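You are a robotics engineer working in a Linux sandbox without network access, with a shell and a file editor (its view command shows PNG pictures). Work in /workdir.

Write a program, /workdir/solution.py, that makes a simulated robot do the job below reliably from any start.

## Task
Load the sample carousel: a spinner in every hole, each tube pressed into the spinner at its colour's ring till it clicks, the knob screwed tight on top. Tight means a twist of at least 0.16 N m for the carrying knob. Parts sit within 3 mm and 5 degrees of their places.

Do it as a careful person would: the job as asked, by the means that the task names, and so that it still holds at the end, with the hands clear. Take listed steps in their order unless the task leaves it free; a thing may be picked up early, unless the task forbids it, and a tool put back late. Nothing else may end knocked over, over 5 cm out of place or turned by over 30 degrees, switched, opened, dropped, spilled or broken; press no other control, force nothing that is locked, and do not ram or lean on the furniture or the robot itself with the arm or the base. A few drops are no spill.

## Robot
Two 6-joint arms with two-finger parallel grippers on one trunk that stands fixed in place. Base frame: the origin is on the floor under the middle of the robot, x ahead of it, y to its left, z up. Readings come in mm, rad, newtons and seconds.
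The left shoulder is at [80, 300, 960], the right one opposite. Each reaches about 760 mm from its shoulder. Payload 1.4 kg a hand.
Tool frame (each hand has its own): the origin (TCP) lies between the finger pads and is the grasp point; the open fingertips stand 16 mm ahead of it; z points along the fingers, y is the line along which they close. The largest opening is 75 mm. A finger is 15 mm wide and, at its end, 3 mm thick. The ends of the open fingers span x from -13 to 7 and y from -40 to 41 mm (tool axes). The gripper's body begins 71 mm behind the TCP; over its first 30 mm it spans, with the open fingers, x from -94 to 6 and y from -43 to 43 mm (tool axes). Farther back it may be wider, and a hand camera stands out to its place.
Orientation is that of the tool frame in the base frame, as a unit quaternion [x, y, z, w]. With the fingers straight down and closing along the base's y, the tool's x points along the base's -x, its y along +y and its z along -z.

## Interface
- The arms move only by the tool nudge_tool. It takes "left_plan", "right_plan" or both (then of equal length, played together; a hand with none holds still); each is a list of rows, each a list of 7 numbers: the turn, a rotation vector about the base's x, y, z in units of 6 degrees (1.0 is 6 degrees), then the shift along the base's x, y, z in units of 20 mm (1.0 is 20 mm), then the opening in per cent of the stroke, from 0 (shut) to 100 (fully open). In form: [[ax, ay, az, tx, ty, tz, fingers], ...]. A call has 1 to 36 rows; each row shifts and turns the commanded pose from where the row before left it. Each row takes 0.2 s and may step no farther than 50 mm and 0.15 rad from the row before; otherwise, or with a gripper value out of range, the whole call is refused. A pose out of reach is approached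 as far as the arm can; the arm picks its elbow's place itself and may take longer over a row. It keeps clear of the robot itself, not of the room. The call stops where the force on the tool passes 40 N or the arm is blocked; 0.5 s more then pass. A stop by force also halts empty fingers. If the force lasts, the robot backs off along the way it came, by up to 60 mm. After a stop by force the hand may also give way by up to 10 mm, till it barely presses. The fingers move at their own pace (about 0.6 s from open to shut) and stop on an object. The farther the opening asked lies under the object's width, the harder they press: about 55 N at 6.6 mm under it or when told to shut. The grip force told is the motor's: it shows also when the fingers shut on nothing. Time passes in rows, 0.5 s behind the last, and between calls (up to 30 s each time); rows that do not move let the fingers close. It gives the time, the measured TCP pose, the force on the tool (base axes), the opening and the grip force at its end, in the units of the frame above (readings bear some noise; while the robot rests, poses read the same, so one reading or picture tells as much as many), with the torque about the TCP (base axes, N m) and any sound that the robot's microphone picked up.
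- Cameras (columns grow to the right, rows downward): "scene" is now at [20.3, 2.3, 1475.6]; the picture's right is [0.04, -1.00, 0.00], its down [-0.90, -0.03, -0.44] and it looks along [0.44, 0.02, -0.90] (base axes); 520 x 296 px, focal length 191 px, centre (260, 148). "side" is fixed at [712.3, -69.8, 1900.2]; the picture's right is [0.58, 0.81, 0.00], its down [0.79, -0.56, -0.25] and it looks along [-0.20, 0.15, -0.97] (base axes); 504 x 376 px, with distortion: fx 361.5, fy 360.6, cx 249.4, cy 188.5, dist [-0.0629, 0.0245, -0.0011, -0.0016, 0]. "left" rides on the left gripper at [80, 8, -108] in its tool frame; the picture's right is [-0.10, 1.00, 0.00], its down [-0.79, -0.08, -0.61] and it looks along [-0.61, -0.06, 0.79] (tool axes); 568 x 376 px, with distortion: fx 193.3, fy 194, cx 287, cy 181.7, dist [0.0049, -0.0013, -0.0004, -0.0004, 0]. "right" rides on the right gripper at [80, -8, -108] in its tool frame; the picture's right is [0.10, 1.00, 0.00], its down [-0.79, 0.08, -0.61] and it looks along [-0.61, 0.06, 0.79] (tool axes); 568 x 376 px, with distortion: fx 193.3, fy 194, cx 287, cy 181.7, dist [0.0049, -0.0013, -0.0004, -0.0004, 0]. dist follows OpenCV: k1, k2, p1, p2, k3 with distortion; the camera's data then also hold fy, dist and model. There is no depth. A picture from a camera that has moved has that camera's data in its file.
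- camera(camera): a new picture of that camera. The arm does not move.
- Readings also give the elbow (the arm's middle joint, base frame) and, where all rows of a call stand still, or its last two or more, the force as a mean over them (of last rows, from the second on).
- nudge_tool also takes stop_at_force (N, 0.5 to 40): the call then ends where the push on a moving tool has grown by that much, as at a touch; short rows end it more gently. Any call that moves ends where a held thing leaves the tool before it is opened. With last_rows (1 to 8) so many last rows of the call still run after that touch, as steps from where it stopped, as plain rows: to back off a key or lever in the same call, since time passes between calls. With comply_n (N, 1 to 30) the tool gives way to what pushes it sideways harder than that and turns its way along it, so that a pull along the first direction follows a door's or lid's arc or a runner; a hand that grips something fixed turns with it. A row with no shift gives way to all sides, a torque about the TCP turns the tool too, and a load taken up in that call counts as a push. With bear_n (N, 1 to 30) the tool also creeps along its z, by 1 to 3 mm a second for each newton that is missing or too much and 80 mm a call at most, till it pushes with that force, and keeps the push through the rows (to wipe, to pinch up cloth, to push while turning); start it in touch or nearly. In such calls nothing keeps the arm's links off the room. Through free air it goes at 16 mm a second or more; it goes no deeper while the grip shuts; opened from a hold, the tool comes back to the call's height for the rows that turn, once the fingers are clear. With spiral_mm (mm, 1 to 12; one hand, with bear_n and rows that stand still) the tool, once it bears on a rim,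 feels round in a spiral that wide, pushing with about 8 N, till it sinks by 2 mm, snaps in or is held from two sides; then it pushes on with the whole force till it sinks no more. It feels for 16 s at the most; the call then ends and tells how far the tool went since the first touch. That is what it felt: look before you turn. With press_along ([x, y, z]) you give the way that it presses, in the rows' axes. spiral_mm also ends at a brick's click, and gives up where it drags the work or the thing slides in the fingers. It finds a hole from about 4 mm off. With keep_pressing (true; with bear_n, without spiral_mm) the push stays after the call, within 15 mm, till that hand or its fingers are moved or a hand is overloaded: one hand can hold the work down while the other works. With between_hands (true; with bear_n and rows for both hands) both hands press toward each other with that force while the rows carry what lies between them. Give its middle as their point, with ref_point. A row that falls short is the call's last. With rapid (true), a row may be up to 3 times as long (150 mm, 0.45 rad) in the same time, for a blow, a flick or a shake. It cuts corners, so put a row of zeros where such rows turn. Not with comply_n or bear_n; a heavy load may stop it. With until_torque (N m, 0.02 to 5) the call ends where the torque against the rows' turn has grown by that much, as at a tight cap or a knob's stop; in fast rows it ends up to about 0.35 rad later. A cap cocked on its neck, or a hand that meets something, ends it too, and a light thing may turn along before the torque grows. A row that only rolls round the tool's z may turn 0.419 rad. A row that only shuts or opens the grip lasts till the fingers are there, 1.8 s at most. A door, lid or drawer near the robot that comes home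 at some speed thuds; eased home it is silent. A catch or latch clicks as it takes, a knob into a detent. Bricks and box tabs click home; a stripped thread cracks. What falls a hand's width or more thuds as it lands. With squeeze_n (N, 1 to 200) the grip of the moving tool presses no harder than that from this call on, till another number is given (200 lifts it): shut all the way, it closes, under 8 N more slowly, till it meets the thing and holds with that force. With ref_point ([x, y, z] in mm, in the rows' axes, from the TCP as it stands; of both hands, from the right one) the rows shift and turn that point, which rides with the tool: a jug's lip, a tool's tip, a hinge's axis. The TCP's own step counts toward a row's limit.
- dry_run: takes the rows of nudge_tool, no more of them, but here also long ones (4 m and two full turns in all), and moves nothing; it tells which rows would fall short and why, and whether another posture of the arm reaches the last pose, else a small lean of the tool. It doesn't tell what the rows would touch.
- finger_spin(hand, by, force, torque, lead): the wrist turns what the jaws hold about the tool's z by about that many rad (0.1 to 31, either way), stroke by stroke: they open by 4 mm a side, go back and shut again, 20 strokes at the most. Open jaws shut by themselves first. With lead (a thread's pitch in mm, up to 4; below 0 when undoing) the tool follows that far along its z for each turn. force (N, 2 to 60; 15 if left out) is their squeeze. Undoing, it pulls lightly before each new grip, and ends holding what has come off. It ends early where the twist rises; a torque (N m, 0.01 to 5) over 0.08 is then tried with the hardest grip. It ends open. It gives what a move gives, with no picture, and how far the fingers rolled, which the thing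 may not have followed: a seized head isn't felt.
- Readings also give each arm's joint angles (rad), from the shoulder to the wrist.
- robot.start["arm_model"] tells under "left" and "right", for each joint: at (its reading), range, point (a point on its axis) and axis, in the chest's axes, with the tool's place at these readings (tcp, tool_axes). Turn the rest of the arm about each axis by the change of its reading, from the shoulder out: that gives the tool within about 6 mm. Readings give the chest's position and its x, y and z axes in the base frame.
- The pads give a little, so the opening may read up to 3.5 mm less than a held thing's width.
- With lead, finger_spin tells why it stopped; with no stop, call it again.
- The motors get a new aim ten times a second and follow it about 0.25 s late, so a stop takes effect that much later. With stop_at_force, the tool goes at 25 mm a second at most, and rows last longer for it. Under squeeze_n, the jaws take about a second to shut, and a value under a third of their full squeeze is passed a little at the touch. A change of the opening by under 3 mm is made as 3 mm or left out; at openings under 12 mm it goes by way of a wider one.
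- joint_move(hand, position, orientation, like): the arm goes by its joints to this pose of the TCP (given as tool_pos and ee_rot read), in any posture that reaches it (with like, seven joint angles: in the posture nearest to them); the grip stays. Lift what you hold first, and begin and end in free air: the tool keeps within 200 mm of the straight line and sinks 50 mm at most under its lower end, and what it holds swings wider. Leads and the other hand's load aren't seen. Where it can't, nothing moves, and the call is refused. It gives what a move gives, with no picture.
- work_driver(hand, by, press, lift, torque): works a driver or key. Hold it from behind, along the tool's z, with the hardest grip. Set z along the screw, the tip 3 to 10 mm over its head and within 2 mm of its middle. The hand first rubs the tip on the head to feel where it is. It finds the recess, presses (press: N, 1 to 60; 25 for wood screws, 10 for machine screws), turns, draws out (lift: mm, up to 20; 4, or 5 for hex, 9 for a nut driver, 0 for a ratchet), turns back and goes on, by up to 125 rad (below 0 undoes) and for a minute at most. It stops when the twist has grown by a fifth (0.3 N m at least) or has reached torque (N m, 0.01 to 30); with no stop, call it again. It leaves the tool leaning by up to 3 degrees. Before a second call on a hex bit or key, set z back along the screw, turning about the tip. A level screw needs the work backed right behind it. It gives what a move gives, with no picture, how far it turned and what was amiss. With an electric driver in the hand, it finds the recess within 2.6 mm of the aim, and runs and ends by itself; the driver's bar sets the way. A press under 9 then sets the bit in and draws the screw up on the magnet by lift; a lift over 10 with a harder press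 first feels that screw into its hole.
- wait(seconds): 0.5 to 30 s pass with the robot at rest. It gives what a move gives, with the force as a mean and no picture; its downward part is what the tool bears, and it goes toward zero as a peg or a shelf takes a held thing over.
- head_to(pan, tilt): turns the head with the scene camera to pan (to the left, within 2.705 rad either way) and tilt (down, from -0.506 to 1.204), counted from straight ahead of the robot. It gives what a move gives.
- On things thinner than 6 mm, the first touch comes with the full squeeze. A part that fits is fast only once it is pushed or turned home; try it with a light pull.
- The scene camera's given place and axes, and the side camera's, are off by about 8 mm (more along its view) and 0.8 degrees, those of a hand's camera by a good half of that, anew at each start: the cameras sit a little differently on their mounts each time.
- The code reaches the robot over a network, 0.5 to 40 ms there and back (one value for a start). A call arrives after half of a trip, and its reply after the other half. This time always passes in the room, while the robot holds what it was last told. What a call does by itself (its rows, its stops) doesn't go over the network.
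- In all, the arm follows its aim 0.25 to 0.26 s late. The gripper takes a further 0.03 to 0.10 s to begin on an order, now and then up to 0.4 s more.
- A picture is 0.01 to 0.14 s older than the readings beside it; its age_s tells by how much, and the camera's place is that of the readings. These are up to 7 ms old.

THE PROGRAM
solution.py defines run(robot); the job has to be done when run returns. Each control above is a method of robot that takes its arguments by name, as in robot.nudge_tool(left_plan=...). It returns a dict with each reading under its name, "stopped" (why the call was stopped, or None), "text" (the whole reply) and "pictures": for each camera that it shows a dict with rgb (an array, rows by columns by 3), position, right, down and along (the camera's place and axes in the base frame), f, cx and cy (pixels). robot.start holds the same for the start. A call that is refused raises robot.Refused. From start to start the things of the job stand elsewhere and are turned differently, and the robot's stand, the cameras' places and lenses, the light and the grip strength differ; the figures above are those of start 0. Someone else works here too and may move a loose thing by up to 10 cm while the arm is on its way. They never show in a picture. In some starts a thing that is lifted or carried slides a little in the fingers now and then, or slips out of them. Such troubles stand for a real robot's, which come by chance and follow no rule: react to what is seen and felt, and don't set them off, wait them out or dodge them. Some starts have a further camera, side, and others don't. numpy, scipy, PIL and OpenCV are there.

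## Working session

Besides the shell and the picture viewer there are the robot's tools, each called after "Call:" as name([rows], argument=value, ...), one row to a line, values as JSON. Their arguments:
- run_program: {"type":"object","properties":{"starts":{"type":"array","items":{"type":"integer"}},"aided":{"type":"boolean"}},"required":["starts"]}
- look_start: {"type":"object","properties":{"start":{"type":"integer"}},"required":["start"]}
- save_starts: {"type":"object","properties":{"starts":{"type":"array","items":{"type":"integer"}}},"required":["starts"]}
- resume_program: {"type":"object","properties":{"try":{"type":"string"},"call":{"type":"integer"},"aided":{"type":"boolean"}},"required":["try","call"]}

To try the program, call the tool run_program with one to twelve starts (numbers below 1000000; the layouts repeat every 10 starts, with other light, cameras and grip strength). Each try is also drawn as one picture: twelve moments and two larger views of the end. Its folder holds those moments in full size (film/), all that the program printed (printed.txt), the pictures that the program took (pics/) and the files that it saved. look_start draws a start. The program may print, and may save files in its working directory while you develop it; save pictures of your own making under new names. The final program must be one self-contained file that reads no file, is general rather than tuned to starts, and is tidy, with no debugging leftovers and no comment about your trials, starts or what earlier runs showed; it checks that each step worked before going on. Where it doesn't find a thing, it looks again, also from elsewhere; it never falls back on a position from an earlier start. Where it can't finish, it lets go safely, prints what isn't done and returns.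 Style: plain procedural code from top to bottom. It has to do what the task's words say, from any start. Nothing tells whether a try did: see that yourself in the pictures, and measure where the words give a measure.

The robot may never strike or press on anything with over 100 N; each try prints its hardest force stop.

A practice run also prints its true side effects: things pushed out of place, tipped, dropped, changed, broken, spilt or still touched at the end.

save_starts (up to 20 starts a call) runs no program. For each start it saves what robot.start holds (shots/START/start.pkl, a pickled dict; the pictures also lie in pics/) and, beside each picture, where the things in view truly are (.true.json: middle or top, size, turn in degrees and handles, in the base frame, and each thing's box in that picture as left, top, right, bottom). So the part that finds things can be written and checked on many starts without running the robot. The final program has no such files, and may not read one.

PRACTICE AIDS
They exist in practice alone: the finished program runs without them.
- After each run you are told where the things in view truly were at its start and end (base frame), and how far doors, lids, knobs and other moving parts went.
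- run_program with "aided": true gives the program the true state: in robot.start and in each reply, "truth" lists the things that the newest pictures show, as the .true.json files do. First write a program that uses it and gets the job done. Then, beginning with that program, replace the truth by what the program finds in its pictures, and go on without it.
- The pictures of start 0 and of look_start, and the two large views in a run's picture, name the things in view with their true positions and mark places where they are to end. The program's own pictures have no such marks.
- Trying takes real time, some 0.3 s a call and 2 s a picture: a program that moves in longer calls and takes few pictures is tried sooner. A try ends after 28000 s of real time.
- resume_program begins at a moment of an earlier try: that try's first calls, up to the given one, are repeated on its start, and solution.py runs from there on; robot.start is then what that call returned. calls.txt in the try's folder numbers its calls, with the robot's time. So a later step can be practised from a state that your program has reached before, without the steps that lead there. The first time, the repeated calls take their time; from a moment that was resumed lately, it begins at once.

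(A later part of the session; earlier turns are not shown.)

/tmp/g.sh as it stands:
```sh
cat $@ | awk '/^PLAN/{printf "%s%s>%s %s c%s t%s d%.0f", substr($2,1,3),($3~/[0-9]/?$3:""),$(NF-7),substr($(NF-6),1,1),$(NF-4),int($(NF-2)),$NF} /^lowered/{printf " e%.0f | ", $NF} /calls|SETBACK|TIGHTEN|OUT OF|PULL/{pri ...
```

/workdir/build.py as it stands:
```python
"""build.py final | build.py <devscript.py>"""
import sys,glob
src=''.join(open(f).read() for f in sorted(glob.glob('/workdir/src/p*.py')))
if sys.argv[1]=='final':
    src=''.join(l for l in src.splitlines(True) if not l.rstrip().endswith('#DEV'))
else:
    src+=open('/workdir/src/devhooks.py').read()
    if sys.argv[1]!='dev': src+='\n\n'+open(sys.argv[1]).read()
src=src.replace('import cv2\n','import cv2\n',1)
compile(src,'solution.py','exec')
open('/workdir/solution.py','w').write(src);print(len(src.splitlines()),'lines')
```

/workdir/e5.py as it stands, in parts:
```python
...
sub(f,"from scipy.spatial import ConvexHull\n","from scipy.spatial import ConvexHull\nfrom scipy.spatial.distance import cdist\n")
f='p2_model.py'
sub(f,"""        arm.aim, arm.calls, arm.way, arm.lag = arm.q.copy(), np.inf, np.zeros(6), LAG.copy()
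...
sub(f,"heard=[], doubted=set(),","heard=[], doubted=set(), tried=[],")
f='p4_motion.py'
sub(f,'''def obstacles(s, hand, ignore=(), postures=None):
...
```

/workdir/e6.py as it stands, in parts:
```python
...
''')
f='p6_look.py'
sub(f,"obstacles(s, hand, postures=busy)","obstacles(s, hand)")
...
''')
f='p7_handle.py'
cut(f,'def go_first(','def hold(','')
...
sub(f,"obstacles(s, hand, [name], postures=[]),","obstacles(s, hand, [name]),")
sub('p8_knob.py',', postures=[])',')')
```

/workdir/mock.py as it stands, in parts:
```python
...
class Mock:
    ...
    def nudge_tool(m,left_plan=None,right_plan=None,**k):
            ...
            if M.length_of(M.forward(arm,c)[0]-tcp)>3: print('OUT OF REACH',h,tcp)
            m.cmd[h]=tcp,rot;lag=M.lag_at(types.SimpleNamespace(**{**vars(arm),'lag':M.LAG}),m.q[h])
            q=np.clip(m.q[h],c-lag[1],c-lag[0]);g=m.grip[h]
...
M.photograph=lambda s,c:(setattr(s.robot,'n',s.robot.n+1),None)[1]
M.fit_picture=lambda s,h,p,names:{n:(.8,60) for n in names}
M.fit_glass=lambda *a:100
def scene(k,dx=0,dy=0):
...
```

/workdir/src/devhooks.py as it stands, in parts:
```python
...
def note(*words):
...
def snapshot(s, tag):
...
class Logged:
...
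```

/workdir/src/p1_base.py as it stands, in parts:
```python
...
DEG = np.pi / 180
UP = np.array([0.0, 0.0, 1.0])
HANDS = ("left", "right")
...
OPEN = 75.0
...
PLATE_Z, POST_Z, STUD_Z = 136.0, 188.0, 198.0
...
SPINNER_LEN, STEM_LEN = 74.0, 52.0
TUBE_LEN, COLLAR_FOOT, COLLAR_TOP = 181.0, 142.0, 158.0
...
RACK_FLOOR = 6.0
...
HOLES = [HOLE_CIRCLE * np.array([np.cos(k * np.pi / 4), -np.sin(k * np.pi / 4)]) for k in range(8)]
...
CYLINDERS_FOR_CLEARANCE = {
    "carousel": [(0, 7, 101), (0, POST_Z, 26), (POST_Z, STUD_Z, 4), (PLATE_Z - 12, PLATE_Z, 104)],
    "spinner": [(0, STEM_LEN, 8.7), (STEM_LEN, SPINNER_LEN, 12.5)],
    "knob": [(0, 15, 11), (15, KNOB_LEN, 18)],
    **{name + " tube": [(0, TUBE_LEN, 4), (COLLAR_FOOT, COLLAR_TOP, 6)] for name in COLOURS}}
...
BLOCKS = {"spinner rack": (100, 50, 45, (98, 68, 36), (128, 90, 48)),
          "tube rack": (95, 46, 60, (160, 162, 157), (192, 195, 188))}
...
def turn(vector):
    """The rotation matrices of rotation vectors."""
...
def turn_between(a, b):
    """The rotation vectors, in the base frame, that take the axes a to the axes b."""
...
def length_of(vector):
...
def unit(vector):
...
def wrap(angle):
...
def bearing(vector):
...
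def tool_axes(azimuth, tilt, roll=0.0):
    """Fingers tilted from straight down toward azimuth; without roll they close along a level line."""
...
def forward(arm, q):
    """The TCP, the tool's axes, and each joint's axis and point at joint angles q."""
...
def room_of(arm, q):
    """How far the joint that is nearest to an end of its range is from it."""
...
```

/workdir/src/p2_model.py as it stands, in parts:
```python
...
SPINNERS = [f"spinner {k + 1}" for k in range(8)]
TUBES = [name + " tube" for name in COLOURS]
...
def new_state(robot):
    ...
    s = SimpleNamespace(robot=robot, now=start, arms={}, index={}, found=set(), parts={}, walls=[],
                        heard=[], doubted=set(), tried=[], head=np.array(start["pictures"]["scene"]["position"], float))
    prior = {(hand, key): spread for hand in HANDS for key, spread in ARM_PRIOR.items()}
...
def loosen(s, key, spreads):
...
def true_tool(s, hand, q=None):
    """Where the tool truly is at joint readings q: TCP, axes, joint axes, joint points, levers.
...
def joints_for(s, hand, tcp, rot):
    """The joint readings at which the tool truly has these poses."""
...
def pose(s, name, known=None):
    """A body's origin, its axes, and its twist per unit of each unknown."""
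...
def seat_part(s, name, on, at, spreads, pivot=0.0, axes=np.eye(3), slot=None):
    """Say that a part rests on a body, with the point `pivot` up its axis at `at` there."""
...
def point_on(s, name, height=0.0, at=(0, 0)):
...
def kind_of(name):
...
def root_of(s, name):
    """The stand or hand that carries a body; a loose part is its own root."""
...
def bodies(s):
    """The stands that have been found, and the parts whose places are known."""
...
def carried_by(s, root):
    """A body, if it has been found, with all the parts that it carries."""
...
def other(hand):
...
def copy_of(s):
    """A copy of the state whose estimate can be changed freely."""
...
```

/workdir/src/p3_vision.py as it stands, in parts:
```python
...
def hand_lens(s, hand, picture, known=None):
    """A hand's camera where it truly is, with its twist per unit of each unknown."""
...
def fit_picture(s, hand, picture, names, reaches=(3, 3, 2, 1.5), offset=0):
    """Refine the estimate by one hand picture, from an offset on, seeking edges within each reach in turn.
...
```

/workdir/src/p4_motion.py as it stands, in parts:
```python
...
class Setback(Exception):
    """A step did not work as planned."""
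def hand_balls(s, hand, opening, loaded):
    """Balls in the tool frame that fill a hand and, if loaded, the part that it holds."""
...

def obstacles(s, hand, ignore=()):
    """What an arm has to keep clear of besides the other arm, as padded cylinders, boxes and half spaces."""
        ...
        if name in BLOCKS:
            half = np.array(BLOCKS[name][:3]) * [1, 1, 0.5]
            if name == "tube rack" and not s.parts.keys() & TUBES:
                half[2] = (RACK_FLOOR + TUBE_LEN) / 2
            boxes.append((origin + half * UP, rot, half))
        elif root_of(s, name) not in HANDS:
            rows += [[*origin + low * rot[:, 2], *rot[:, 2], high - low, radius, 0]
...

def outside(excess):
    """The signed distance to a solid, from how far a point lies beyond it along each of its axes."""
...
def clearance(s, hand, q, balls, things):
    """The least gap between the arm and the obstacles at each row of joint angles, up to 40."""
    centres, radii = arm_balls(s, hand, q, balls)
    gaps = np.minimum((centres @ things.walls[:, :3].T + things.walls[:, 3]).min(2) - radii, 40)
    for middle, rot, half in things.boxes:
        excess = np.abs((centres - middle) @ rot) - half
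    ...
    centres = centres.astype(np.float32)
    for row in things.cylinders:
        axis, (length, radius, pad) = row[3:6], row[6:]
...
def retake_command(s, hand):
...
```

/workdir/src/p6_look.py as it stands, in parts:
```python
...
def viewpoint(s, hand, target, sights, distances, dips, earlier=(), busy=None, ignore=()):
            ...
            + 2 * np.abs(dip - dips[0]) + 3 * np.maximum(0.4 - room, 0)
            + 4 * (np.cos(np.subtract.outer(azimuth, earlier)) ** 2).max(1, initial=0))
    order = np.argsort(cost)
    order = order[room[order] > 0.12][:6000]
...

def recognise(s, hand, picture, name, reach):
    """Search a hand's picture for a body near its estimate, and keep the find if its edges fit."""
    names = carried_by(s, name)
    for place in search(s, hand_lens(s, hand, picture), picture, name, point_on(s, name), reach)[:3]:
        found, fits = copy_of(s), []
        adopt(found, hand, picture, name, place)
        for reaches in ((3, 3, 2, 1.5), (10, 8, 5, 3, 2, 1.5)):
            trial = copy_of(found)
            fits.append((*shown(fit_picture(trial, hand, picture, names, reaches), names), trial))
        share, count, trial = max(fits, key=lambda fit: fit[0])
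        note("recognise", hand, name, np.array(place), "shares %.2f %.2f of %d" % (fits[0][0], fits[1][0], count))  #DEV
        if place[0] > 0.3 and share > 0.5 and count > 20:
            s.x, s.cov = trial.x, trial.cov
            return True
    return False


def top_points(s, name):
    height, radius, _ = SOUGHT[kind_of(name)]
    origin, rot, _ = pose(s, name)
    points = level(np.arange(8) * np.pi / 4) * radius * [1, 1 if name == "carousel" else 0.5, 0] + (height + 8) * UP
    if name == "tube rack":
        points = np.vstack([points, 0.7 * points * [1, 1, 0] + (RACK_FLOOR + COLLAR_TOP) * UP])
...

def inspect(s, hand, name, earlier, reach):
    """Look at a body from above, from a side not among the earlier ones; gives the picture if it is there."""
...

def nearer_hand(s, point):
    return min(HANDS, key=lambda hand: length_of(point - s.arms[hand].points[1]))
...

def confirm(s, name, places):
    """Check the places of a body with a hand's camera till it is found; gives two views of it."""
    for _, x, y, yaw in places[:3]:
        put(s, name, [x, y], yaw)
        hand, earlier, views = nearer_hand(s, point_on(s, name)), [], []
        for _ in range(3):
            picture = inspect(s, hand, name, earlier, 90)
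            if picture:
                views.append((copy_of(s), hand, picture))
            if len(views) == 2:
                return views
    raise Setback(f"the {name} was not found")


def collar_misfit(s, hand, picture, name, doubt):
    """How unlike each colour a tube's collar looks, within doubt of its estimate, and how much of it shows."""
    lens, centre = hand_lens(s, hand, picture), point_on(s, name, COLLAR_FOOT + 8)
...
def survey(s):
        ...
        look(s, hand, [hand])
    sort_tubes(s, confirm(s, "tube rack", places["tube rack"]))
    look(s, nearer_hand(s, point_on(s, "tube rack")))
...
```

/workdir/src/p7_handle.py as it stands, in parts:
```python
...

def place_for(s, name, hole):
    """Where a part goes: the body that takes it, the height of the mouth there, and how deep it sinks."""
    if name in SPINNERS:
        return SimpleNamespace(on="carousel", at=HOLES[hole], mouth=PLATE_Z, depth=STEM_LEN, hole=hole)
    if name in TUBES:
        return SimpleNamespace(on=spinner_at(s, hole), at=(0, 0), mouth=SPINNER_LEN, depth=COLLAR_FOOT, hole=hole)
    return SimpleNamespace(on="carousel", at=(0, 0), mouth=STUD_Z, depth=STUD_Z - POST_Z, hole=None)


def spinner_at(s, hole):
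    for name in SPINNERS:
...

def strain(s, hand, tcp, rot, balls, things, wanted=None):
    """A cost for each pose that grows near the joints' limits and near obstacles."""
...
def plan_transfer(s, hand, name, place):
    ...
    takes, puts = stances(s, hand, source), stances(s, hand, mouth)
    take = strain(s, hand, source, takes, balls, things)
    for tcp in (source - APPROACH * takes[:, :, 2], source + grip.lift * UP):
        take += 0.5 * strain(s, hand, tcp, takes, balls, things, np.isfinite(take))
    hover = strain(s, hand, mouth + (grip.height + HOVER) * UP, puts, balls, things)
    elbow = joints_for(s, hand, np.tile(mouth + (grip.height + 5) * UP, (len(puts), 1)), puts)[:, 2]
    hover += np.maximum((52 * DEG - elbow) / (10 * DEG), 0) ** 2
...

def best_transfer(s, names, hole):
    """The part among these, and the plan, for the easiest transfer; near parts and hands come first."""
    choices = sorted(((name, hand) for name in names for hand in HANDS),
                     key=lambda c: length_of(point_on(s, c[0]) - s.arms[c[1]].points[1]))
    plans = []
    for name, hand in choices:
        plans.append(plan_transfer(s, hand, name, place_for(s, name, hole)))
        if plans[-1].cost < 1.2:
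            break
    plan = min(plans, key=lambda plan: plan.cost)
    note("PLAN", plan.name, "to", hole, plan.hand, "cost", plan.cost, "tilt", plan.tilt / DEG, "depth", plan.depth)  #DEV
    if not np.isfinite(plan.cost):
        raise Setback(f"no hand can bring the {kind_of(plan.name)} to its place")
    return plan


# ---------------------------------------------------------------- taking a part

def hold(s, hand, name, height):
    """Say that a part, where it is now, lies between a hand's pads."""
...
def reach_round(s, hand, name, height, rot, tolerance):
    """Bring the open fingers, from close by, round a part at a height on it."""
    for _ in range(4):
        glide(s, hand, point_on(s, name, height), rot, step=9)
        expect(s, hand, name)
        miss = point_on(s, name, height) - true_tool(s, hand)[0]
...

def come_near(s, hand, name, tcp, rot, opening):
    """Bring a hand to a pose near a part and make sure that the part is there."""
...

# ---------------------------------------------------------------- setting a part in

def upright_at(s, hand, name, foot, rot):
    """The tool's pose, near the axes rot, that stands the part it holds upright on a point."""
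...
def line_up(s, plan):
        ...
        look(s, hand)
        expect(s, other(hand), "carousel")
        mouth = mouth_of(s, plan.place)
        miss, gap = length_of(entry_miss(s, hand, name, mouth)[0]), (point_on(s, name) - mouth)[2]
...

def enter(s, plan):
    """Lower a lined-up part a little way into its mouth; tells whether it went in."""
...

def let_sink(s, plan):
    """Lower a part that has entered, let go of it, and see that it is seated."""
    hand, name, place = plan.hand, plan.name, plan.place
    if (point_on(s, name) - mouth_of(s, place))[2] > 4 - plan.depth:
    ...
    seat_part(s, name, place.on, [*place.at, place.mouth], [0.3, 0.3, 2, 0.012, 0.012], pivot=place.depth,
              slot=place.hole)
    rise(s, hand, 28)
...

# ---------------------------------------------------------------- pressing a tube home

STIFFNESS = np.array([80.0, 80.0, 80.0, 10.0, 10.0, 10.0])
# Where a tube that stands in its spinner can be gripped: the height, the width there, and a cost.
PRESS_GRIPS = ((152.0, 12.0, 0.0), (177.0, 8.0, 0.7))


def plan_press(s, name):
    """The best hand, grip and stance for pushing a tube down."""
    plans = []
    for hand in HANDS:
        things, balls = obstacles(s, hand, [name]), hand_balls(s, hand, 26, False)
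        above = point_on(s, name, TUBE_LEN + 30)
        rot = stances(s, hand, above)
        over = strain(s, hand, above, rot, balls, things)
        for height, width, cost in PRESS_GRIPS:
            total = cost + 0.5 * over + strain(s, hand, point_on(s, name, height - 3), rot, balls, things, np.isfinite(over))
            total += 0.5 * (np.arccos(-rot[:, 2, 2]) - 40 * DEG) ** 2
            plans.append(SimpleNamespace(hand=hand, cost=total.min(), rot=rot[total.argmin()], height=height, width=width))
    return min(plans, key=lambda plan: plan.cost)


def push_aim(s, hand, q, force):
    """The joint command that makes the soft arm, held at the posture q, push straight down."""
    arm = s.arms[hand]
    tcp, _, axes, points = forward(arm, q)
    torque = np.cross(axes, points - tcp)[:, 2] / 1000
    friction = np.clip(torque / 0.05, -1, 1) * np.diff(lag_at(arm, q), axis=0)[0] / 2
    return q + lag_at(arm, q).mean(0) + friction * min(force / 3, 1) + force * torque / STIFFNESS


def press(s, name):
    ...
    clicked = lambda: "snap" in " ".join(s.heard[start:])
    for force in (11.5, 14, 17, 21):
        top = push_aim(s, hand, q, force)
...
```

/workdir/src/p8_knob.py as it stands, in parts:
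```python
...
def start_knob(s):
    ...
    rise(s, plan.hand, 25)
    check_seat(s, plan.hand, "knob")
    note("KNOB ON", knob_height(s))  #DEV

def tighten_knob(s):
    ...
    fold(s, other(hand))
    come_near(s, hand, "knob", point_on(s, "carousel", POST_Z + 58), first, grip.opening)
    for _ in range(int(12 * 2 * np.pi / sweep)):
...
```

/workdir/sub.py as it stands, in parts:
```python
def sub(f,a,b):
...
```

```bash
cd /workdir; cat > e7.py <<'E'
from sub import *
f='p4_motion.py'
sub(f,'''            half = np.array(BLOCKS[name][:3]) * [1, 1, 0.5]
            if name == "tube rack" and not s.parts.keys() & TUBES:
                half[2] = (RACK_FLOOR + TUBE_LEN) / 2
            boxes.append((origin + half * UP, rot, half))
''','''            half = np.array(BLOCKS[name][:3]) * [1, 1, 0.5]
            if name == "tube rack" and not s.parts.keys() & TUBES:
                half += [10, 10, 75]
            boxes.append((origin + half * UP, rot, half))
''')
f='p6_look.py'
cut(f,'def recognise(','def top_points','''def recognise(s, hand, picture, name, reach):
    """Search a hand's picture for a body near its estimate, and keep the find if its edges fit.

    The fit begins from several pitches of the camera, as a single view tells that poorly.
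    """
    names, lens = carried_by(s, name), hand_lens(s, hand, picture)
    pitch = unit(np.cross(lens.axes[:, 2], UP)) @ lens.twist[:3]
    for place in search(s, lens, picture, name, point_on(s, name), reach)[:3]:
        found, fits = copy_of(s), []
        adopt(found, hand, picture, name, place)
        for spreads in (0, -2.5, 2.5):
            trial, offset = copy_of(found), spreads * found.cov @ pitch / np.sqrt(pitch @ found.cov @ pitch)
            fits.append((*shown(fit_picture(trial, hand, picture, names, (6, 4, 3, 2, 1.5), offset), names), trial))
        share, count, trial = max(fits, key=lambda fit: fit[0])
        note("recognise", hand, name, np.array(place), "shares", np.array([fit[0] for fit in fits]), "of", count)  #DEV
        if place[0] > 0.3 and share > 0.5 and count > 20:
            s.x, s.cov = trial.x, trial.cov
            return True
    return False


''')
cut(f,'def inspect(','def nearer_hand','''def inspect(s, hand, name, earlier, reach=90):
    """Look at a body from above, from a side not among the earlier ones; gives the picture if it is there."""
    sights = top_points(s, name)
    set_fingers(s, hand, OPEN)
    goal, azimuth = viewpoint(s, hand, sights.mean(0), sights, [270, 320, 380, 450, 550],
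                              np.array([48, 38, 28, 18]) * DEG, earlier, ignore=carried_by(s, name))
    earlier.append(azimuth)
    travel(s, hand, goal)
    picture = photograph(s, hand)
    return picture if recognise(s, hand, picture, name, reach) else None


''')
cut(f,'def confirm(','def collar_misfit','''def confirm(s, name, places):
    """Check the places of a body with a hand's camera till it is found; gives two views of it."""
    for score, x, y, yaw in places[:3]:
        put(s, name, [x, y], yaw)
        hand, earlier, views = nearer_hand(s, point_on(s, name)), [], []
        fold(s, other(hand))
        for _ in range(7 if score > 0.8 * FAIR_SCORE[kind_of(name)] else 3):
            picture = inspect(s, hand, name, earlier)
            if picture:
                views.append((copy_of(s), hand, picture))
            if len(views) == 2:
                return views
    raise Setback(f"the {name} was not found")


''')
cut(f,'''    sort_tubes(s, confirm(s, "tube rack"''',None,'''    confirm(s, "carousel", places["carousel"])
    hand, earlier = other(nearer_hand(s, s.middle)), []
    fold(s, other(hand))
    any(inspect(s, hand, "carousel", earlier) for _ in range(3))
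    sort_tubes(s, confirm(s, "tube rack", places["tube rack"]))
    look(s, nearer_hand(s, point_on(s, "tube rack")))
    for name in ("spinner rack", "knob"):
        confirm(s, name, places[name])
''')
sub(f,"+ 4 * (np.cos(np.subtract.outer(azimuth, earlier)) ** 2).max(1, initial=0))","+ 4 * (np.cos(np.subtract.outer(azimuth, earlier)) ** 2).max(1, initial=0)\n            + 3 * (np.cos(np.subtract.outer(azimuth, earlier)) > 0.98).sum(1))")

f='p7_handle.py'
cut(f,'def place_for(','def spinner_at','''def place_for(s, name, hole):
    """Where a part goes: the body that takes it, the height of the mouth there, and how deep it sinks."""
    if name in SPINNERS:
        return SimpleNamespace(on="carousel", at=HOLES[hole], mouth=PLATE_Z, depth=STEM_LEN, slot=hole)
    if name in TUBES:
        return SimpleNamespace(on=spinner_at(s, hole), at=(0, 0), mouth=SPINNER_LEN, depth=COLLAR_FOOT, slot=hole)
    return SimpleNamespace(on="carousel", at=(0, 0), mouth=STUD_Z, depth=STUD_Z - POST_Z, slot=None)


''')
sub(f,"slot=place.hole","slot=place.slot")
sub(f,'''def strain(s,''','''def repeats(s, hand, what, rot):
    """A cost for each of the tool's axes that is like one with which a hand has just failed at the same thing."""
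    return sum(1.5 * np.exp(-(length_of(turn_between(tried, rot)) / (10 * DEG)) ** 2)
               for key, tried in s.tried if key == (hand, what))


def strain(s,''')
sub(f,'''    take = strain(s, hand, source, takes, balls, things)
    for tcp in (source - APPROACH * takes[:, :, 2], source + grip.lift * UP):
        take += 0.5 * strain(s, hand, tcp, takes, balls, things, np.isfinite(take))
    hover = strain(s, hand, mouth + (grip.height + HOVER) * UP, puts, balls, things)
''','''    if s.parts[name].on == hand:
        off = np.abs(np.arccos(-pose(s, name)[1][:, 2] @ true_tool(s, hand)[1][:, 2]) - TILTS)
        take = np.repeat(np.where(off == off.min(), 0, np.inf), len(ASIDES))
    else:
        take = strain(s, hand, source, takes, balls, things) + repeats(s, hand, name, takes)
        for tcp in (source - APPROACH * takes[:, :, 2], source + grip.lift * UP):
            take += 0.5 * strain(s, hand, tcp, takes, balls, things, np.isfinite(take))
    hover = strain(s, hand, mouth + (grip.height + HOVER) * UP, puts, balls, things) + repeats(s, hand, "put", puts)
''')
cut(f,'def best_transfer(','\n\n# ---------------------------------------------------------------- taking','''def best_transfer(s, names, hole):
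    """The plan for the easiest transfer of one of these parts; one in a hand, then near ones, come first."""
    choices = [(name, s.parts[name].on) for name in names if s.parts[name].on in HANDS] or sorted(
        ((name, hand) for name in names for hand in HANDS),
        key=lambda choice: length_of(point_on(s, choice[0]) - s.arms[choice[1]].points[1]))
    plans = []
    for name, hand in choices:
        plans.append(plan_transfer(s, hand, name, place_for(s, name, hole)))
        if plans[-1].cost < 1.2:
            break
    plan = min(plans, key=lambda plan: plan.cost)
    note("PLAN", plan.name, "to", hole, plan.hand, "cost", plan.cost, "tilt", plan.tilt / DEG, "depth", plan.depth)  #DEV
    if not np.isfinite(plan.cost):
        raise Setback(f"no hand can bring the {kind_of(plan.name)} to its place")
    return plan
''')
cut(f,'def come_near(','\n\n# ---------------------------------------------------------------- setting','''def come_near(s, hand, name, height, back, rot, opening):
    """Bring a hand to a pose some way back from a height on a part, and make sure that the part is there.

    Where that pose leaves little room, the hand first looks from farther off.
    """
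    set_fingers(s, hand, opening)
    pose_at = lambda off: joints_for(s, hand, point_on(s, name, height) + off - back * rot[:, 2], rot)
    q = pose_at(np.outer([0, 20, 40, 60, 90], unit(UP - 0.5 * rot[:, 2])))
    gaps = clearance(s, hand, q, hand_balls(s, hand, opening, False), obstacles(s, hand, [name]))
    roomy = np.nonzero((gaps > 14) & (room_of(s.arms[hand], q) > 0.02))[0]
    if len(roomy) and roomy[0] > 0:
        go_first(s, hand, q[roomy[0]])
        expect(s, hand, name)
    go_first(s, hand, pose_at(0))
    expect(s, hand, name)


def take(s, plan):
    """Grip a part and lift it clear, unless the hand has it already."""
    hand, name, grip, rot = plan.hand, plan.name, grip_of(plan.name), plan.take
    if s.parts[name].on == hand:
        return
    s.tried.append(((hand, name), rot))
    before = lambda: point_on(s, name, grip.height) - APPROACH * rot[:, 2]
    come_near(s, hand, name, grip.height, APPROACH, rot, grip.opening)
    if length_of(np.cross(before() - true_tool(s, hand)[0], rot[:, 2])) > 4:
        glide(s, hand, before(), rot)
    reach_round(s, hand, name, grip.height, rot, 2.5)
    set_fingers(s, hand, 0, grip.squeeze)
    note("gripped", s.arms[hand].opening, s.now[hand + "_grip_force"])  #DEV
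    check_grip(s, hand, name)
    s.homes[name] = s.parts[name]
    hold(s, hand, name, grip.height)
    rise(s, hand, grip.lift)
    check_grip(s, hand, name)
    loosen(s, name, SLIDE)
    look(s, hand)
    note("in hand", s.x[s.index[name]] / [1, 1, 1, DEG, DEG])  #DEV
''')
sub('p2_model.py',"tried=[],","tried=[], homes={},")
sub(f,'''        expect(s, other(hand), "carousel")
        mouth =''','''        expect(s, other(hand), plan.place.on)
        mouth =''')
cut(f,'def enter(','\n\n# ---------------------------------------------------------------- pressing','''def foot_in(s, plan):
    """Look with both hands where a held part's foot is, from its mouth and in its own axes."""
    loosen(s, plan.name, SLIDE / 2)
    look(s, plan.hand)
    look(s, other(plan.hand))
    foot, axes, _ = pose(s, plan.name)
    along = (foot - mouth_of(s, plan.place)) @ axes
    note("ENTER", along, "F", s.now[plan.hand + "_ft_force"], "in hand", s.x[s.index[plan.name]] / [1, 1, 1, DEG, DEG])  #DEV
    return along


def enter(s, plan):
    """Lower a lined-up part a little way into its mouth; tells whether it went in."""
    hand, name, grip, mouth = plan.hand, plan.name, grip_of(plan.name), mouth_of(s, plan.place)
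    for _ in range(4):
        lower_by_shoulder(s, hand, name, mouth, 5)
        note("lowered to", point_on(s, name) - mouth, entry_miss(s, hand, name, mouth)[0], s.arms[hand].q[2] / DEG)  #DEV
        if (point_on(s, name) - mouth)[2] < -1:
            break
        if length_of(entry_miss(s, hand, name, mouth)[0]) > 3 * grip.tolerance:
            return False
    for attempt in range(3):
        glide(s, hand, *pose_over(s, plan, -min(2 * grip.entry + 2, plan.depth)), step=4, free=False)
        along = foot_in(s, plan)
        if along[2] < -grip.entry and length_of(along[:2]) < 3.5:
            return True
        if length_of(along[:2]) > 3.5 or along[2] > -2 and attempt > 0:
            break
    return False


def set_in(s, plan):
    """Carry a held part to its place and start it into the mouth there."""
    hand, name = plan.hand, plan.name
    s.tried.append(((hand, "put"), plan.put))
    expect(s, other(hand), plan.place.on)
    go_first(s, hand, joints_for(s, hand, *pose_over(s, plan, HOVER)))
    side = watch(s, plan, bearing(plan.put[:, 2]))
    for attempt in range(5):
        loosen(s, name, SLIDE)
        line_up(s, plan)
        if attempt % 2 != (name in TUBES):
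            side = watch(s, plan, side)
            line_up(s, plan)
        if enter(s, plan):
            return
        rise(s, hand, max(GAP - (point_on(s, name) - mouth_of(s, plan.place))[2], 8))
    raise Setback(f"the {name} did not go in")


def sits(s, name):
    """Whether the hands' cameras show a part where it is thought to be."""
    seen = [shown(look(s, hand), [name]) for hand in HANDS]
    note("SEATED", name, np.array(seen).ravel(), s.x[s.index[name]] / [1, 1, 1, DEG, DEG])  #DEV
    return any(share > 0.35 and count > 20 for share, count in seen) and abs(s.x[s.index[name][2]]) < 5


def let_sink(s, plan):
    """Lower a part that has entered as far as the hand can go, and let go of it."""
    hand, name, place = plan.hand, plan.name, plan.place
    for _ in range(3):
        if (point_on(s, name) - mouth_of(s, place))[2] > min(4, 0.2 * plan.depth) - plan.depth:
            glide(s, hand, *pose_over(s, plan, -plan.depth), step=5, free=False)
    note("LOWERED", point_on(s, name) - mouth_of(s, place), "of", plan.depth, s.now[hand + "_ft_force"])  #DEV
    set_fingers(s, hand, grip_of(name).width + 14)
    seat_part(s, name, place.on, [*place.at, place.mouth], [0.3, 0.3, 2, 0.012, 0.012], pivot=place.depth,
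              slot=place.slot)
    rise(s, hand, 28)
''')
cut(f,'def plan_press(','def push_aim','''def plan_press(s, name):
    """The best hand, grip and stance for pushing a tube down, with the push's command clear of the trunk."""
    plans = []
    for hand in HANDS:
        things, balls = obstacles(s, hand, [name]), hand_balls(s, hand, 26, False)
        above = point_on(s, name, TUBE_LEN + 30)
        rot = stances(s, hand, above)
        over = 0.5 * strain(s, hand, above, rot, balls, things) + repeats(s, hand, name, rot)
        for height, cost in PRESS_GRIPS:
            cost = cost + over + strain(s, hand, point_on(s, name, height - 3), rot, balls, things, np.isfinite(over))
            cost += 0.5 * (np.arccos(-rot[:, 2, 2]) - 40 * DEG) ** 2
            plans += [SimpleNamespace(hand=hand, cost=cost[k], rot=rot[k], height=height)
                      for k in np.nonzero(np.isfinite(cost))[0]]
    for plan in sorted(plans, key=lambda plan: plan.cost):
        q = joints_for(s, plan.hand, point_on(s, name, plan.height), plan.rot)
        plan.postures = np.array([q, *[push_aim(s, plan.hand, q, force) for force in PRESS_FORCES]])
        if clearance(s, plan.hand, plan.postures[:-1], hand_balls(s, plan.hand, 12, False),
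                     obstacles(s, plan.hand, bodies(s))).min() > 10:
            return plan
    raise Setback(f"no hand can press the {name}")


''')
sub(f,'''# Where a tube that stands in its spinner can be gripped: the height, the width there, and a cost.
PRESS_GRIPS = ((152.0, 12.0, 0.0), (177.0, 8.0, 0.7))
''','''PRESS_FORCES = (11.5, 14, 17, 21)
# The heights at which a tube that stands in its spinner can be gripped, each with a cost.
PRESS_GRIPS = ((152.0, 0.0), (177.0, 0.7))
''')
sub(f,'''    if not np.isfinite(plan.cost):
        raise Setback(f"no hand can press the {name}")
    come_near(s, hand, name, point_on(s, name, TUBE_LEN + 30), plan.rot, 26)
''','''    s.tried.append(((hand, name), plan.rot))
    make_room(s, hand, plan.postures)
    come_near(s, hand, name, TUBE_LEN + 30, 0, plan.rot, 26)
''')
sub(f,"for force in (11.5, 14, 17, 21):","for force in PRESS_FORCES:")
f='p8_knob.py'
sub(f,'come_near(s, hand, "knob", point_on(s, "carousel", POST_Z + 58), first, grip.opening)','come_near(s, hand, "knob", 52, 0, first, grip.opening)')
sub(f,'''    check_seat(s, plan.hand, "knob")
''','''    sits(s, "knob")
''')
sub('p9_run.py','''    let_sink(s, plan)
''','''    let_sink(s, plan)
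    sits(s, plan.name)
''')
sub('p9_run.py','''    for _ in range(4):
        try:
''','''    s.tried = []
    for _ in range(4):
        try:
''')
E
python e7.py; sed -i "s/{\*\*vars(arm),'lag':M.LAG}/{**vars(arm),'lag':M.LAG,'local_lag':0}/; s/^M.fit_picture=lambda s,h,p,names:/M.fit_picture=lambda s,h,p,names,*a:/" mock.py; grep -n "def mk" -A22 t5.py; (NOTE=1 python mock.py 5 6 > /tmp/m1.txt 2>&1 &  NOTE=1 python mock.py 9 0 > /tmp/m2.txt 2>&1; wait); sh /tmp/g.sh /tmp/m1.txt /tmp/m2.txt; tail -n 3 /tmp/m1.txt /tmp/m2.txt | cut -c1-200
```

```text
4:def mk(k):
5-    st=load(k);s=M.new_state(types.SimpleNamespace(start=st))
6-    for n,(x,y,a) in zip(M.STANDS,TR[k]): M.put(s,n,[x,y],np.radians(a))
7-    for i,n in enumerate(M.SPINNERS): M.seat_part(s,n,'spinner rack',[*M.SLOTS[i],6],[.3,.3,.1,.005,.005])
8-    for i,n in enumerate('white blue orange green yellow purple red black'.split()): M.seat_part(s,n+' tube','tube rack',[*-M.SLOTS[i],6],[.3,.3,.1,.015,.015])
9-    return s
10-if __name__=='__main__':
11- for k in (map(int,sys.argv[1:])):
12-    s=mk(k);base=s.arms['left'].points[0];out=[];t=time.time()
13-    for _ in range(8):
14-        left=[n for n in M.SPINNERS if s.parts[n].on!='carousel']
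15-        name=min(left,key=lambda n:M.length_of(M.point_on(s,n)-base))
16-        hole=max((h for h in range(8) if not M.spinner_at(s,h)),key=lambda h:M.length_of(M.point_on(s,'carousel',0,M.HOLES[h])-base))
17-        pl=M.place_for(s,name,hole);p=M.best_transfer(s,name,pl)
18-        out.append('%s>%d %s c%.1f t%.0f d%.0f'%(name[-1],hole,p.hand[0],p.cost,p.tilt/M.DEG,p.depth))
19-        M.seat_part(s,name,pl.on,[*pl.at,pl.mouth],[.4,.4,3,.02,.02],pivot=pl.depth,slot=hole)
20-    print(k,' | '.join(out),'%.1fs'%(time.time()-t));out=[]
21-    for c in 'green white yellow blue purple orange red black'.split():
22-        name=c+' tube';hole=list(M.COLOURS).index(c);pl=M.place_for(s,name,hole);p=M.best_transfer(s,name,pl)
23-        out.append('%s %s c%.1f t%.0f d%.0f'%(c,p.hand[0],p.cost,p.tilt/M.DEG,p.depth))
24-        M.seat_part(s,name,pl.on,[*pl.at,pl.mouth],[.4,.4,3,.02,.02],pivot=pl.depth,slot=hole)
25-    print(k,' | '.join(out),'%.1fs'%(time.time()-t))
spi5>3 l c0.48 t36 d39 e110 | spi6>4 l c0.45 t33 d39 e104 | spi1>2 l c0.42 t42 d39 e126 | spi7>5 l c0.44 t36 d39 e110 | spi2>1 l c0.36 t45 d39 e139 | spi8>6 l c0.33 t48 d39 e135 | spi3>0 l c0.34 t48 d39 e146 | spi4>7 l c0.32 t48 d39 e143 | gre>3 l c0.53 t33 d124 e82 | whi>4 l c0.46 t51 d124 e104 | yel>2 l c0.46 t51 d124 e114 | pur>5 l c0.51 t36 d124 e87 | blu>1 l c0.46 t51 d124 e120 | ora>6 l c0.46 t51 d124 e115 | red>0 l c0.46 t51 d124 e123 | bla>7 l c0.46 t51 d124 e121 | kno>None l c0.82 t19 d6 e98 | TIGHTEN left 54.00 132.00
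9 calls 687 rows 5238 28s
spi8>3 l c0.65 t63 d39 e54 | spi7>4 l c0.91 t57 d23 e47 | spi6>2 l c0.38 t45 d39 e60 | spi4>5 l c0.78 t69 d39 e51 | spi5>1 l c0.32 t51 d39 e91 | spi3>6 l c0.37 t45 d39 e52 | spi2>0 l c0.40 t48 d39 e92 | spi1>7 l c0.32 t51 d39 e88 | gre>3 r c2.46 t75 d58 e50 | whi>4 r c0.91 t72 d124 e51 | SETBACK press ('white tube',) no hand can press the white tube 
SETBACK press ('white tube',) no hand can press the white tube 
SETBACK press ('white tube',) no hand can press the white tube 
SETBACK press ('white tube',) no hand can press the white tube 
0 calls 306 rows 2151 26s
==> /tmp/m1.txt <==
    return pickle.load(open('/workdir/shots/%d/start.pkl'%s,'rb'))
                       ~~~~^^^^^^^^^^^^^^^^^^^^^^^^^^^^^^^^^^^^^^
FileNotFoundError: [Errno 2] No such file or directory: '/workdir/shots/5/start.pkl'

==> /tmp/m2.txt <==

Not done: no hand can press the white tube
0 calls 306 rows 2151 26s
```

```bash
cd /workdir; cat > t33.py <<'E'
from mock import *
s=scene(int(sys.argv[1]))
for h,n in enumerate(M.SPINNERS): M.seat_part(s,n,'carousel',[*M.HOLES[h],M.PLATE_Z],[.3,.3,2,.01,.01],pivot=52,slot=h)
for h in (3,4):
    M.seat_part(s,M.TUBES[h],M.SPINNERS[h],[0,0,74],[.3,.3,2,.01,.01],pivot=142,slot=h)
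name='white tube'
for hand in M.HANDS:
    things, balls = M.obstacles(s, hand, [name]), M.hand_balls(s, hand, 26, False)
    rot=M.stances(s,hand,M.point_on(s,name,211))
    for height in (152,177):
        c=M.strain(s,hand,M.point_on(s,name,height-3),rot,balls,things)+.5*M.strain(s,hand,M.point_on(s,name,211),rot,balls,things)
        for k in np.argsort(c)[:2]:
            q=M.joints_for(s,hand,M.point_on(s,name,height),rot[k]);P=np.array([q,*[M.push_aim(s,hand,q,f) for f in M.PRESS_FORCES]])
            th=M.obstacles(s,hand,M.bodies(s));g=M.clearance(s,hand,P,M.hand_balls(s,hand,12,False),th)
            th.walls=th.walls[:1]+[0,0,0,1000]
            print(hand,height,'%.2f'%c[k],'tilt %.0f'%(np.arccos(-rot[k][2,2])/M.DEG),g,M.clearance(s,hand,P,M.hand_balls(s,hand,12,False),th),M.forward(s.arms[hand],P[3])[0])
E
python t33.py 0
```

```text
left 152 inf tilt 12 [40.   40.   38.24 27.56 13.59] [40. 40. 40. 40. 40.] [489.41  75.46 784.85]
left 152 inf tilt 12 [40.   40.   38.37 27.68 13.72] [40. 40. 40. 40. 40.] [489.71  75.34 784.87]
left 177 0.29 tilt 54 [ 40.    40.    25.75   5.06 -19.23] [40. 40. 40. 40. 40.] [550.37  44.38 761.45]
left 177 0.32 tilt 54 [ 40.    40.    25.87   5.13 -19.24] [40. 40. 40. 40. 40.] [551.55  44.37 761.97]
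right 152 inf tilt 12 [40.   40.   39.53 28.85 14.9 ] [40. 40. 40. 40. 40.] [493.94 -85.11 786.15]
right 152 inf tilt 12 [40.   40.   39.66 28.99 15.04] [40. 40. 40. 40. 40.] [494.2  -84.93 786.17]
right 177 0.00 tilt 57 [ 40.    40.    22.59   1.49 -23.11] [40. 40. 40. 40. 40.] [545.03 -59.   757.87]
right 177 0.00 tilt 60 [ 40.    37.79  17.79  -4.07 -29.45] [40. 40. 40. 40. 40.] [542.07 -60.47 752.29]
```

```bash
cd /workdir; cat > e8.py <<'E'
from sub import *
f='p4_motion.py'
cut(f,'def obstacles(','def outside','''def trunk_of(s, hand):
    """The robot's own body, as padded cylinders and boxes."""
    return SimpleNamespace(
        cylinders=[[0, 0, 700, *UP, 850, 55, 0], [*s.arms[hand].points[0] + [10, 0, -50], *UP, 100, 25, 35]],
        boxes=[(np.array([62.0, 0.0, 832.0]), np.eye(3), np.array([122.0, 428.0, 35.0]))], walls=[])


def obstacles(s, hand, ignore=()):
    """What an arm has to keep clear of besides the other arm: its trunk, the bench, and what stands there."""
    known, things = {}, trunk_of(s, hand)
    things.walls += [[*UP, -pose(s, "bench")[0][2]], *s.walls]
    for name in sorted(bodies(s) - set(ignore)):
        origin, rot, _ = pose(s, name, known)
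        if name in BLOCKS:
            half = np.array(BLOCKS[name][:3]) * [1, 1, 0.5]
            if name == "tube rack" and not s.parts.keys() & TUBES:
                half += [10, 10, 75]
            things.boxes.append((origin + half * UP, rot, half))
        elif root_of(s, name) not in HANDS:
            things.cylinders += [[*origin + low * rot[:, 2], *rot[:, 2], high - low, radius, 0]
                                 for low, high, radius in CYLINDERS_FOR_CLEARANCE[kind_of(name)]]
    return things


''')
sub(f,'''    gaps = np.minimum((centres @ things.walls[:, :3].T + things.walls[:, 3]).min(2) - radii, 40)
''','''    gaps = np.full(centres.shape[:2], 40.0)
    for *normal, offset in things.walls:
        gaps = np.minimum(gaps, centres @ normal + offset - radii)
''')
sub(f,"for row in things.cylinders:","for row in np.array(things.cylinders, np.float32):")
sub('p7_handle.py','''        if clearance(s, plan.hand, plan.postures[:-1], hand_balls(s, plan.hand, 12, False),
                     obstacles(s, plan.hand, bodies(s))).min() > 10:
''','''        balls = hand_balls(s, plan.hand, 12, False)
        if clearance(s, plan.hand, plan.postures[:-1], balls, trunk_of(s, plan.hand)).min() > 10:
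''')
E
python e8.py; (NOTE=1 python mock.py 6 7 > /tmp/m1.txt 2>&1 &  NOTE=1 python mock.py 0 1 > /tmp/m2.txt 2>&1; wait); sh /tmp/g.sh /tmp/m1.txt /tmp/m2.txt; tail -qn 1 /tmp/m1.txt /tmp/m2.txt | cut -c1-200; grep -h "^view" /tmp/m[12].txt | awk '{print $6, $NF}' | sort | uniq -c | sort -k1,1nr | head -20 | tr '\n' ';'
```

```text
spi5>4 r c2.68 t69 d12 e40 | spi8>3 l c1.13 t69 d39 e51 | spi6>5 r c0.42 t69 d45 e76 | spi7>2 l c0.32 t51 d39 e55 | spi4>6 l c0.37 t54 d39 e50 | spi3>1 l c0.38 t45 d39 e67 | spi2>7 l c0.40 t45 d39 e59 | spi1>0 l c0.32 t51 d39 e84 | whi>4 r c2.03 t81 d74 e47 | gre>3 l c1.07 t87 d124 e61 | pur>5 l c6.18 t84 d41 e63 | yel>2 l c0.49 t63 d124 e55 | ora>6 r c0.47 t57 d124 e53 | blu>1 r c0.52 t69 d124 e51 | bla>7 r c0.46 t54 d124 e56 | red>0 r c0.48 t60 d124 e58 | kno>None l c0.40 t51 d8 e44 | TIGHTEN left 78.00 114.00
6 calls 709 rows 5294 46s
spi6>3 l c0.83 t63 d39 e54 | spi5>4 l c0.93 t57 d23 e46 | spi7>2 l c0.34 t48 d39 e67 | spi8>5 l c0.90 t57 d18 e52 | spi2>1 l c0.38 t51 d39 e91 | spi1>6 l c0.33 t48 d39 e59 | spi3>0 l c0.35 t48 d39 e92 | spi4>7 l c0.32 t51 d39 e87 | gre>3 r c2.35 t78 d58 e50 | whi>4 r c1.16 t75 d124 e51 | yel>2 l c0.47 t57 d124 e59 | pur>5 r c0.81 t60 d124 e52 | blu>1 r c0.53 t63 d124 e48 | ora>6 r c0.46 t51 d124 e54 | red>0 r c0.46 t54 d124 e54 | bla>7 r c0.46 t51 d124 e61 | kno>None l c0.21 t51 d8 e62 | TIGHTEN left 78.00 126.00
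7 calls 715 rows 5426 40s
spi8>3 l c0.65 t63 d39 e54 | spi7>4 l c0.91 t57 d23 e47 | spi6>2 l c0.38 t45 d39 e60 | spi4>5 l c0.78 t69 d39 e51 | spi5>1 l c0.32 t51 d39 e91 | spi3>6 l c0.37 t45 d39 e52 | spi2>0 l c0.40 t48 d39 e92 | spi1>7 l c0.32 t51 d39 e88 | gre>3 r c2.46 t75 d58 e50 | whi>4 r c0.91 t72 d124 e51 | yel>2 l c0.47 t57 d124 e59 | pur>5 r c0.97 t57 d124 e51 | blu>1 r c0.51 t63 d124 e54 | ora>6 r c0.46 t51 d124 e60 | red>0 r c0.46 t54 d124 e59 | bla>7 r c0.46 t51 d124 e66 | kno>None l c0.22 t51 d8 e62 | TIGHTEN left 72.00 126.00
0 calls 702 rows 5372 39s
spi8>3 l c1.09 t63 d12 e50 | spi5>4 r c2.41 t69 d12 e44 | spi7>2 l c0.35 t51 d39 e55 | spi6>5 r c0.38 t69 d45 e75 | spi4>1 l c0.34 t48 d39 e73 | spi3>6 l c0.36 t54 d39 e55 | spi2>0 l c0.38 t45 d39 e75 | spi1>7 l c0.32 t51 d39 e75 | gre>3 l c1.14 t81 d124 e52 | whi>4 r c2.24 t87 d124 e43 | yel>2 l c0.49 t63 d124 e55 | pur>5 l c1.99 t75 d74 e50 | blu>1 r c0.62 t72 d124 e52 | ora>6 r c0.47 t57 d124 e51 | red>0 r c0.48 t60 d124 e53 | bla>7 r c0.46 t54 d124 e52 | kno>None l c0.23 t51 d8 e47 | TIGHTEN left 78.00 120.00
1 calls 700 rows 5462 39s
7 calls 715 rows 5426 40s
1 calls 700 rows 5462 39s
     60 270 0.00;     24 320 0.00;      4 390 0.00;      3 225 0.00;      3 270 0.09;      2 270 0.36;      2 320 0.18;      1 320 0.09;      1 390 0.18;
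```

Call:
save_starts(starts=[5])

```text
start 5: the simulator could not run this start; take another
```

```bash
cd /workdir; grep -h " view " runs/022_start3[1-48]/log.txt | grep -E "dip (22|14|30|46)" | awk '{print $8}' | sort | uniq -c | tr '\n' ';'; grep -h "^view" /tmp/m2.txt | head -12
```

```text
     11 225;     70 270;     45 320;      2 390;      3 470;view right az 60.00 dist 270 dip 22.00 aside 0.00 hidden 0.00
view right az 60.00 dist 270 dip 22.00 aside 0.00 hidden 0.00
view right az 40.00 dist 270 dip 22.00 aside -0.55 hidden 0.09
view right az 80.00 dist 270 dip 14.00 aside -0.30 hidden 0.00
view right az 70.00 dist 270 dip 22.00 aside 0.00 hidden 0.00
view right az 60.00 dist 270 dip 22.00 aside 0.00 hidden 0.00
view right az 60.00 dist 270 dip 22.00 aside 0.00 hidden 0.00
view right az 60.00 dist 270 dip 22.00 aside 0.00 hidden 0.00
view left az -60.00 dist 270 dip 22.00 aside 0.00 hidden 0.00
view left az -10.00 dist 320 dip 22.00 aside 0.55 hidden 0.00
view left az -60.00 dist 270 dip 22.00 aside 0.00 hidden 0.00
view left az 0.00 dist 320 dip 14.00 aside 0.55 hidden 0.18
```

```bash
cd /workdir; cat > x10.py <<'E'

def twist(s, hand, angle, **options):
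    arm = s.arms[hand]
    tcp, rot = true_tool(s, hand)[:2]
    stud = point_on(s, "carousel", STUD_Z)
    shares = np.linspace(0, 1, int(abs(angle) / (5 * DEG)) + 2)[1:]
    turns = turn(np.outer(shares * angle, UP))
    path = joints_for(s, hand, stud + turns @ (tcp - stud) - np.outer(shares, UP), turns @ rot)
    t0 = s.now[hand + "_wrist_torque"]
    follow(s, hand, path[:max(np.cumprod(room_of(arm, path) > -0.05).sum(), 1)], free=False, ease=0, **options)
    torque = -np.sign(angle) * s.now[hand + "_wrist_torque"][2]
    stopped = s.now["stopped"]
    note("TWIST", "asked", angle / DEG, "went", wrap(bearing(true_tool(s, hand)[1][:, 2]) - bearing(rot[:, 2])) / DEG, "T0", t0, "T", s.now[hand + "_wrist_torque"], "F", s.now[hand + "_ft_force"],
         "open", arm.opening, "tcp off", (true_tool(s, hand)[0] - stud)[:2], "was", (tcp - stud)[:2], "stopped", stopped)
    if stopped:
        retake_command(s, hand)
        note("relaxed T", s.now[hand + "_wrist_torque"], "F", s.now[hand + "_ft_force"])
    else:
        send(s, hand, [arm.q + lag_at(arm, arm.q).mean(0)] * 2)
    return torque, stopped


def run(robot):
    robot = Logged(robot)
    s = new_state(robot)
    try:
        survey(s)
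        snapshot(s, "done")
        plan = best_transfer(s, ["knob"], None)
        hand = plan.hand
        stroke = widest_stroke(s, plan.hand, [plan.tilt], (25, 66))
        sweep = 0.75 * (stroke.first - stroke.last) if stroke else 0
        if sweep:
            plan.put = tool_axes(stroke.last + sweep, plan.tilt)
        take(s, plan)
        expect(s, other(hand), "carousel")
        go_first(s, hand, joints_for(s, hand, *pose_over(s, plan, HOVER)))
        side = watch(s, plan, bearing(plan.put[:, 2]))
        for attempt, off in enumerate(((1.8, 1.2), (-2.0, -1.5), (0.5, -2))):
            loosen(s, "knob", SLIDE)
            plan.place.at = off
            line_up(s, plan)
            for _ in range(2):
                lower_by_shoulder(s, hand, "knob", mouth_of(s, plan.place), 3)
            plan.place.at = (0, 0)
            foot_in(s, plan)
            before = s.x[s.index["carousel"]].copy()
            snapshot(s, "spiral")
            send(s, hand, [s.arms[hand].aim] * 3, bear_n=(6, 4, 9)[attempt], spiral_mm=(4, 5, 4)[attempt], press_along=[0, 0, -1])
            note("SPIRAL F", s.now[hand + "_ft_force"], s.now["clock"], "stopped", s.now["stopped"])
            retake_command(s, hand)
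            loosen(s, "carousel", [0.5, 0.5, 0.005])
            along = foot_in(s, plan)
            note("AFTER SPIRAL", along, "carousel moved", s.x[s.index["carousel"]] - before, "lean", length_of(pose(s, "knob")[1][:2, 2]) / DEG)
            if attempt >= 1 and along[2] < -1:
                break
            rise(s, hand, max(GAP - (point_on(s, "knob") - mouth_of(s, plan.place))[2], 8))
        else:
            set_in(s, plan)
        twist(s, plan.hand, -max(sweep, 15 * DEG), until_torque=0.25)
        set_fingers(s, plan.hand, GRIPS["knob"].opening)
        seat_part(s, "knob", "carousel", [0, 0, STUD_Z - 2.3], [0.3, 0.3, 1.5, 0.01, 0.01])
        rise(s, plan.hand, 25)
        sits(s, "knob")
        strokes = [widest_stroke(s, hand, TILTS[::2], (20, 50)) for hand in HANDS]
        stroke = max(filter(None, strokes), key=lambda stroke: stroke.merit)
        hand, grip, first = stroke.hand, GRIPS["knob"], tool_axes(stroke.first, stroke.tilt)
        centre = lambda: point_on(s, "carousel", POST_Z + knob_height(s) + grip.height)
        sweep, stops = stroke.first - stroke.last, 0
        note("TIGHTEN", hand, stroke.tilt / DEG, sweep / DEG)
        fold(s, other(hand))
        come_near(s, hand, "knob", 52, 0, first, grip.opening)
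        for n in range(26):
            loosen(s, "knob", [0.05, 0.05, 0.5, 0.001, 0.001])
            loosen(s, "carousel", [0.2, 0.2, 0.003])
            expect(s, hand, "knob")
            for _ in range(3):
                if length_of(centre() - true_tool(s, hand)[0]) > 3.5:
                    glide(s, hand, centre(), first, step=8)
            set_fingers(s, hand, 0, 20)
            note("STROKE", n, "height", knob_height(s), "carousel", s.x[s.index["carousel"]] / [1, 1, DEG])
            torque, stopped = twist(s, hand, -sweep, until_torque=(0.2, 0.2, 0.25, 0.3, 0.15)[stops])
            set_fingers(s, hand, grip.opening)
            stops += bool(stopped) and knob_height(s) < 2
            if stops == 5:
                break
            if s.arms[hand].calls > 8:
                retake_command(s, hand)
            gone = wrap(stroke.first - bearing(true_tool(s, hand)[1][:, 2]))
            bearings = stroke.first - gone * np.linspace(1, 0, int(abs(gone) / (8 * DEG)) + 2)[1:]
            follow(s, hand, joints_for(s, hand, centre(), tool_axes(bearings, np.full(len(bearings), stroke.tilt))))
        rise(s, hand, 30)
    except Setback as setback:
        note("FAILED", setback, _tb.format_exc())
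        print("Not done:", setback)
E
python build.py x10.py
```

```text
2170 lines
```

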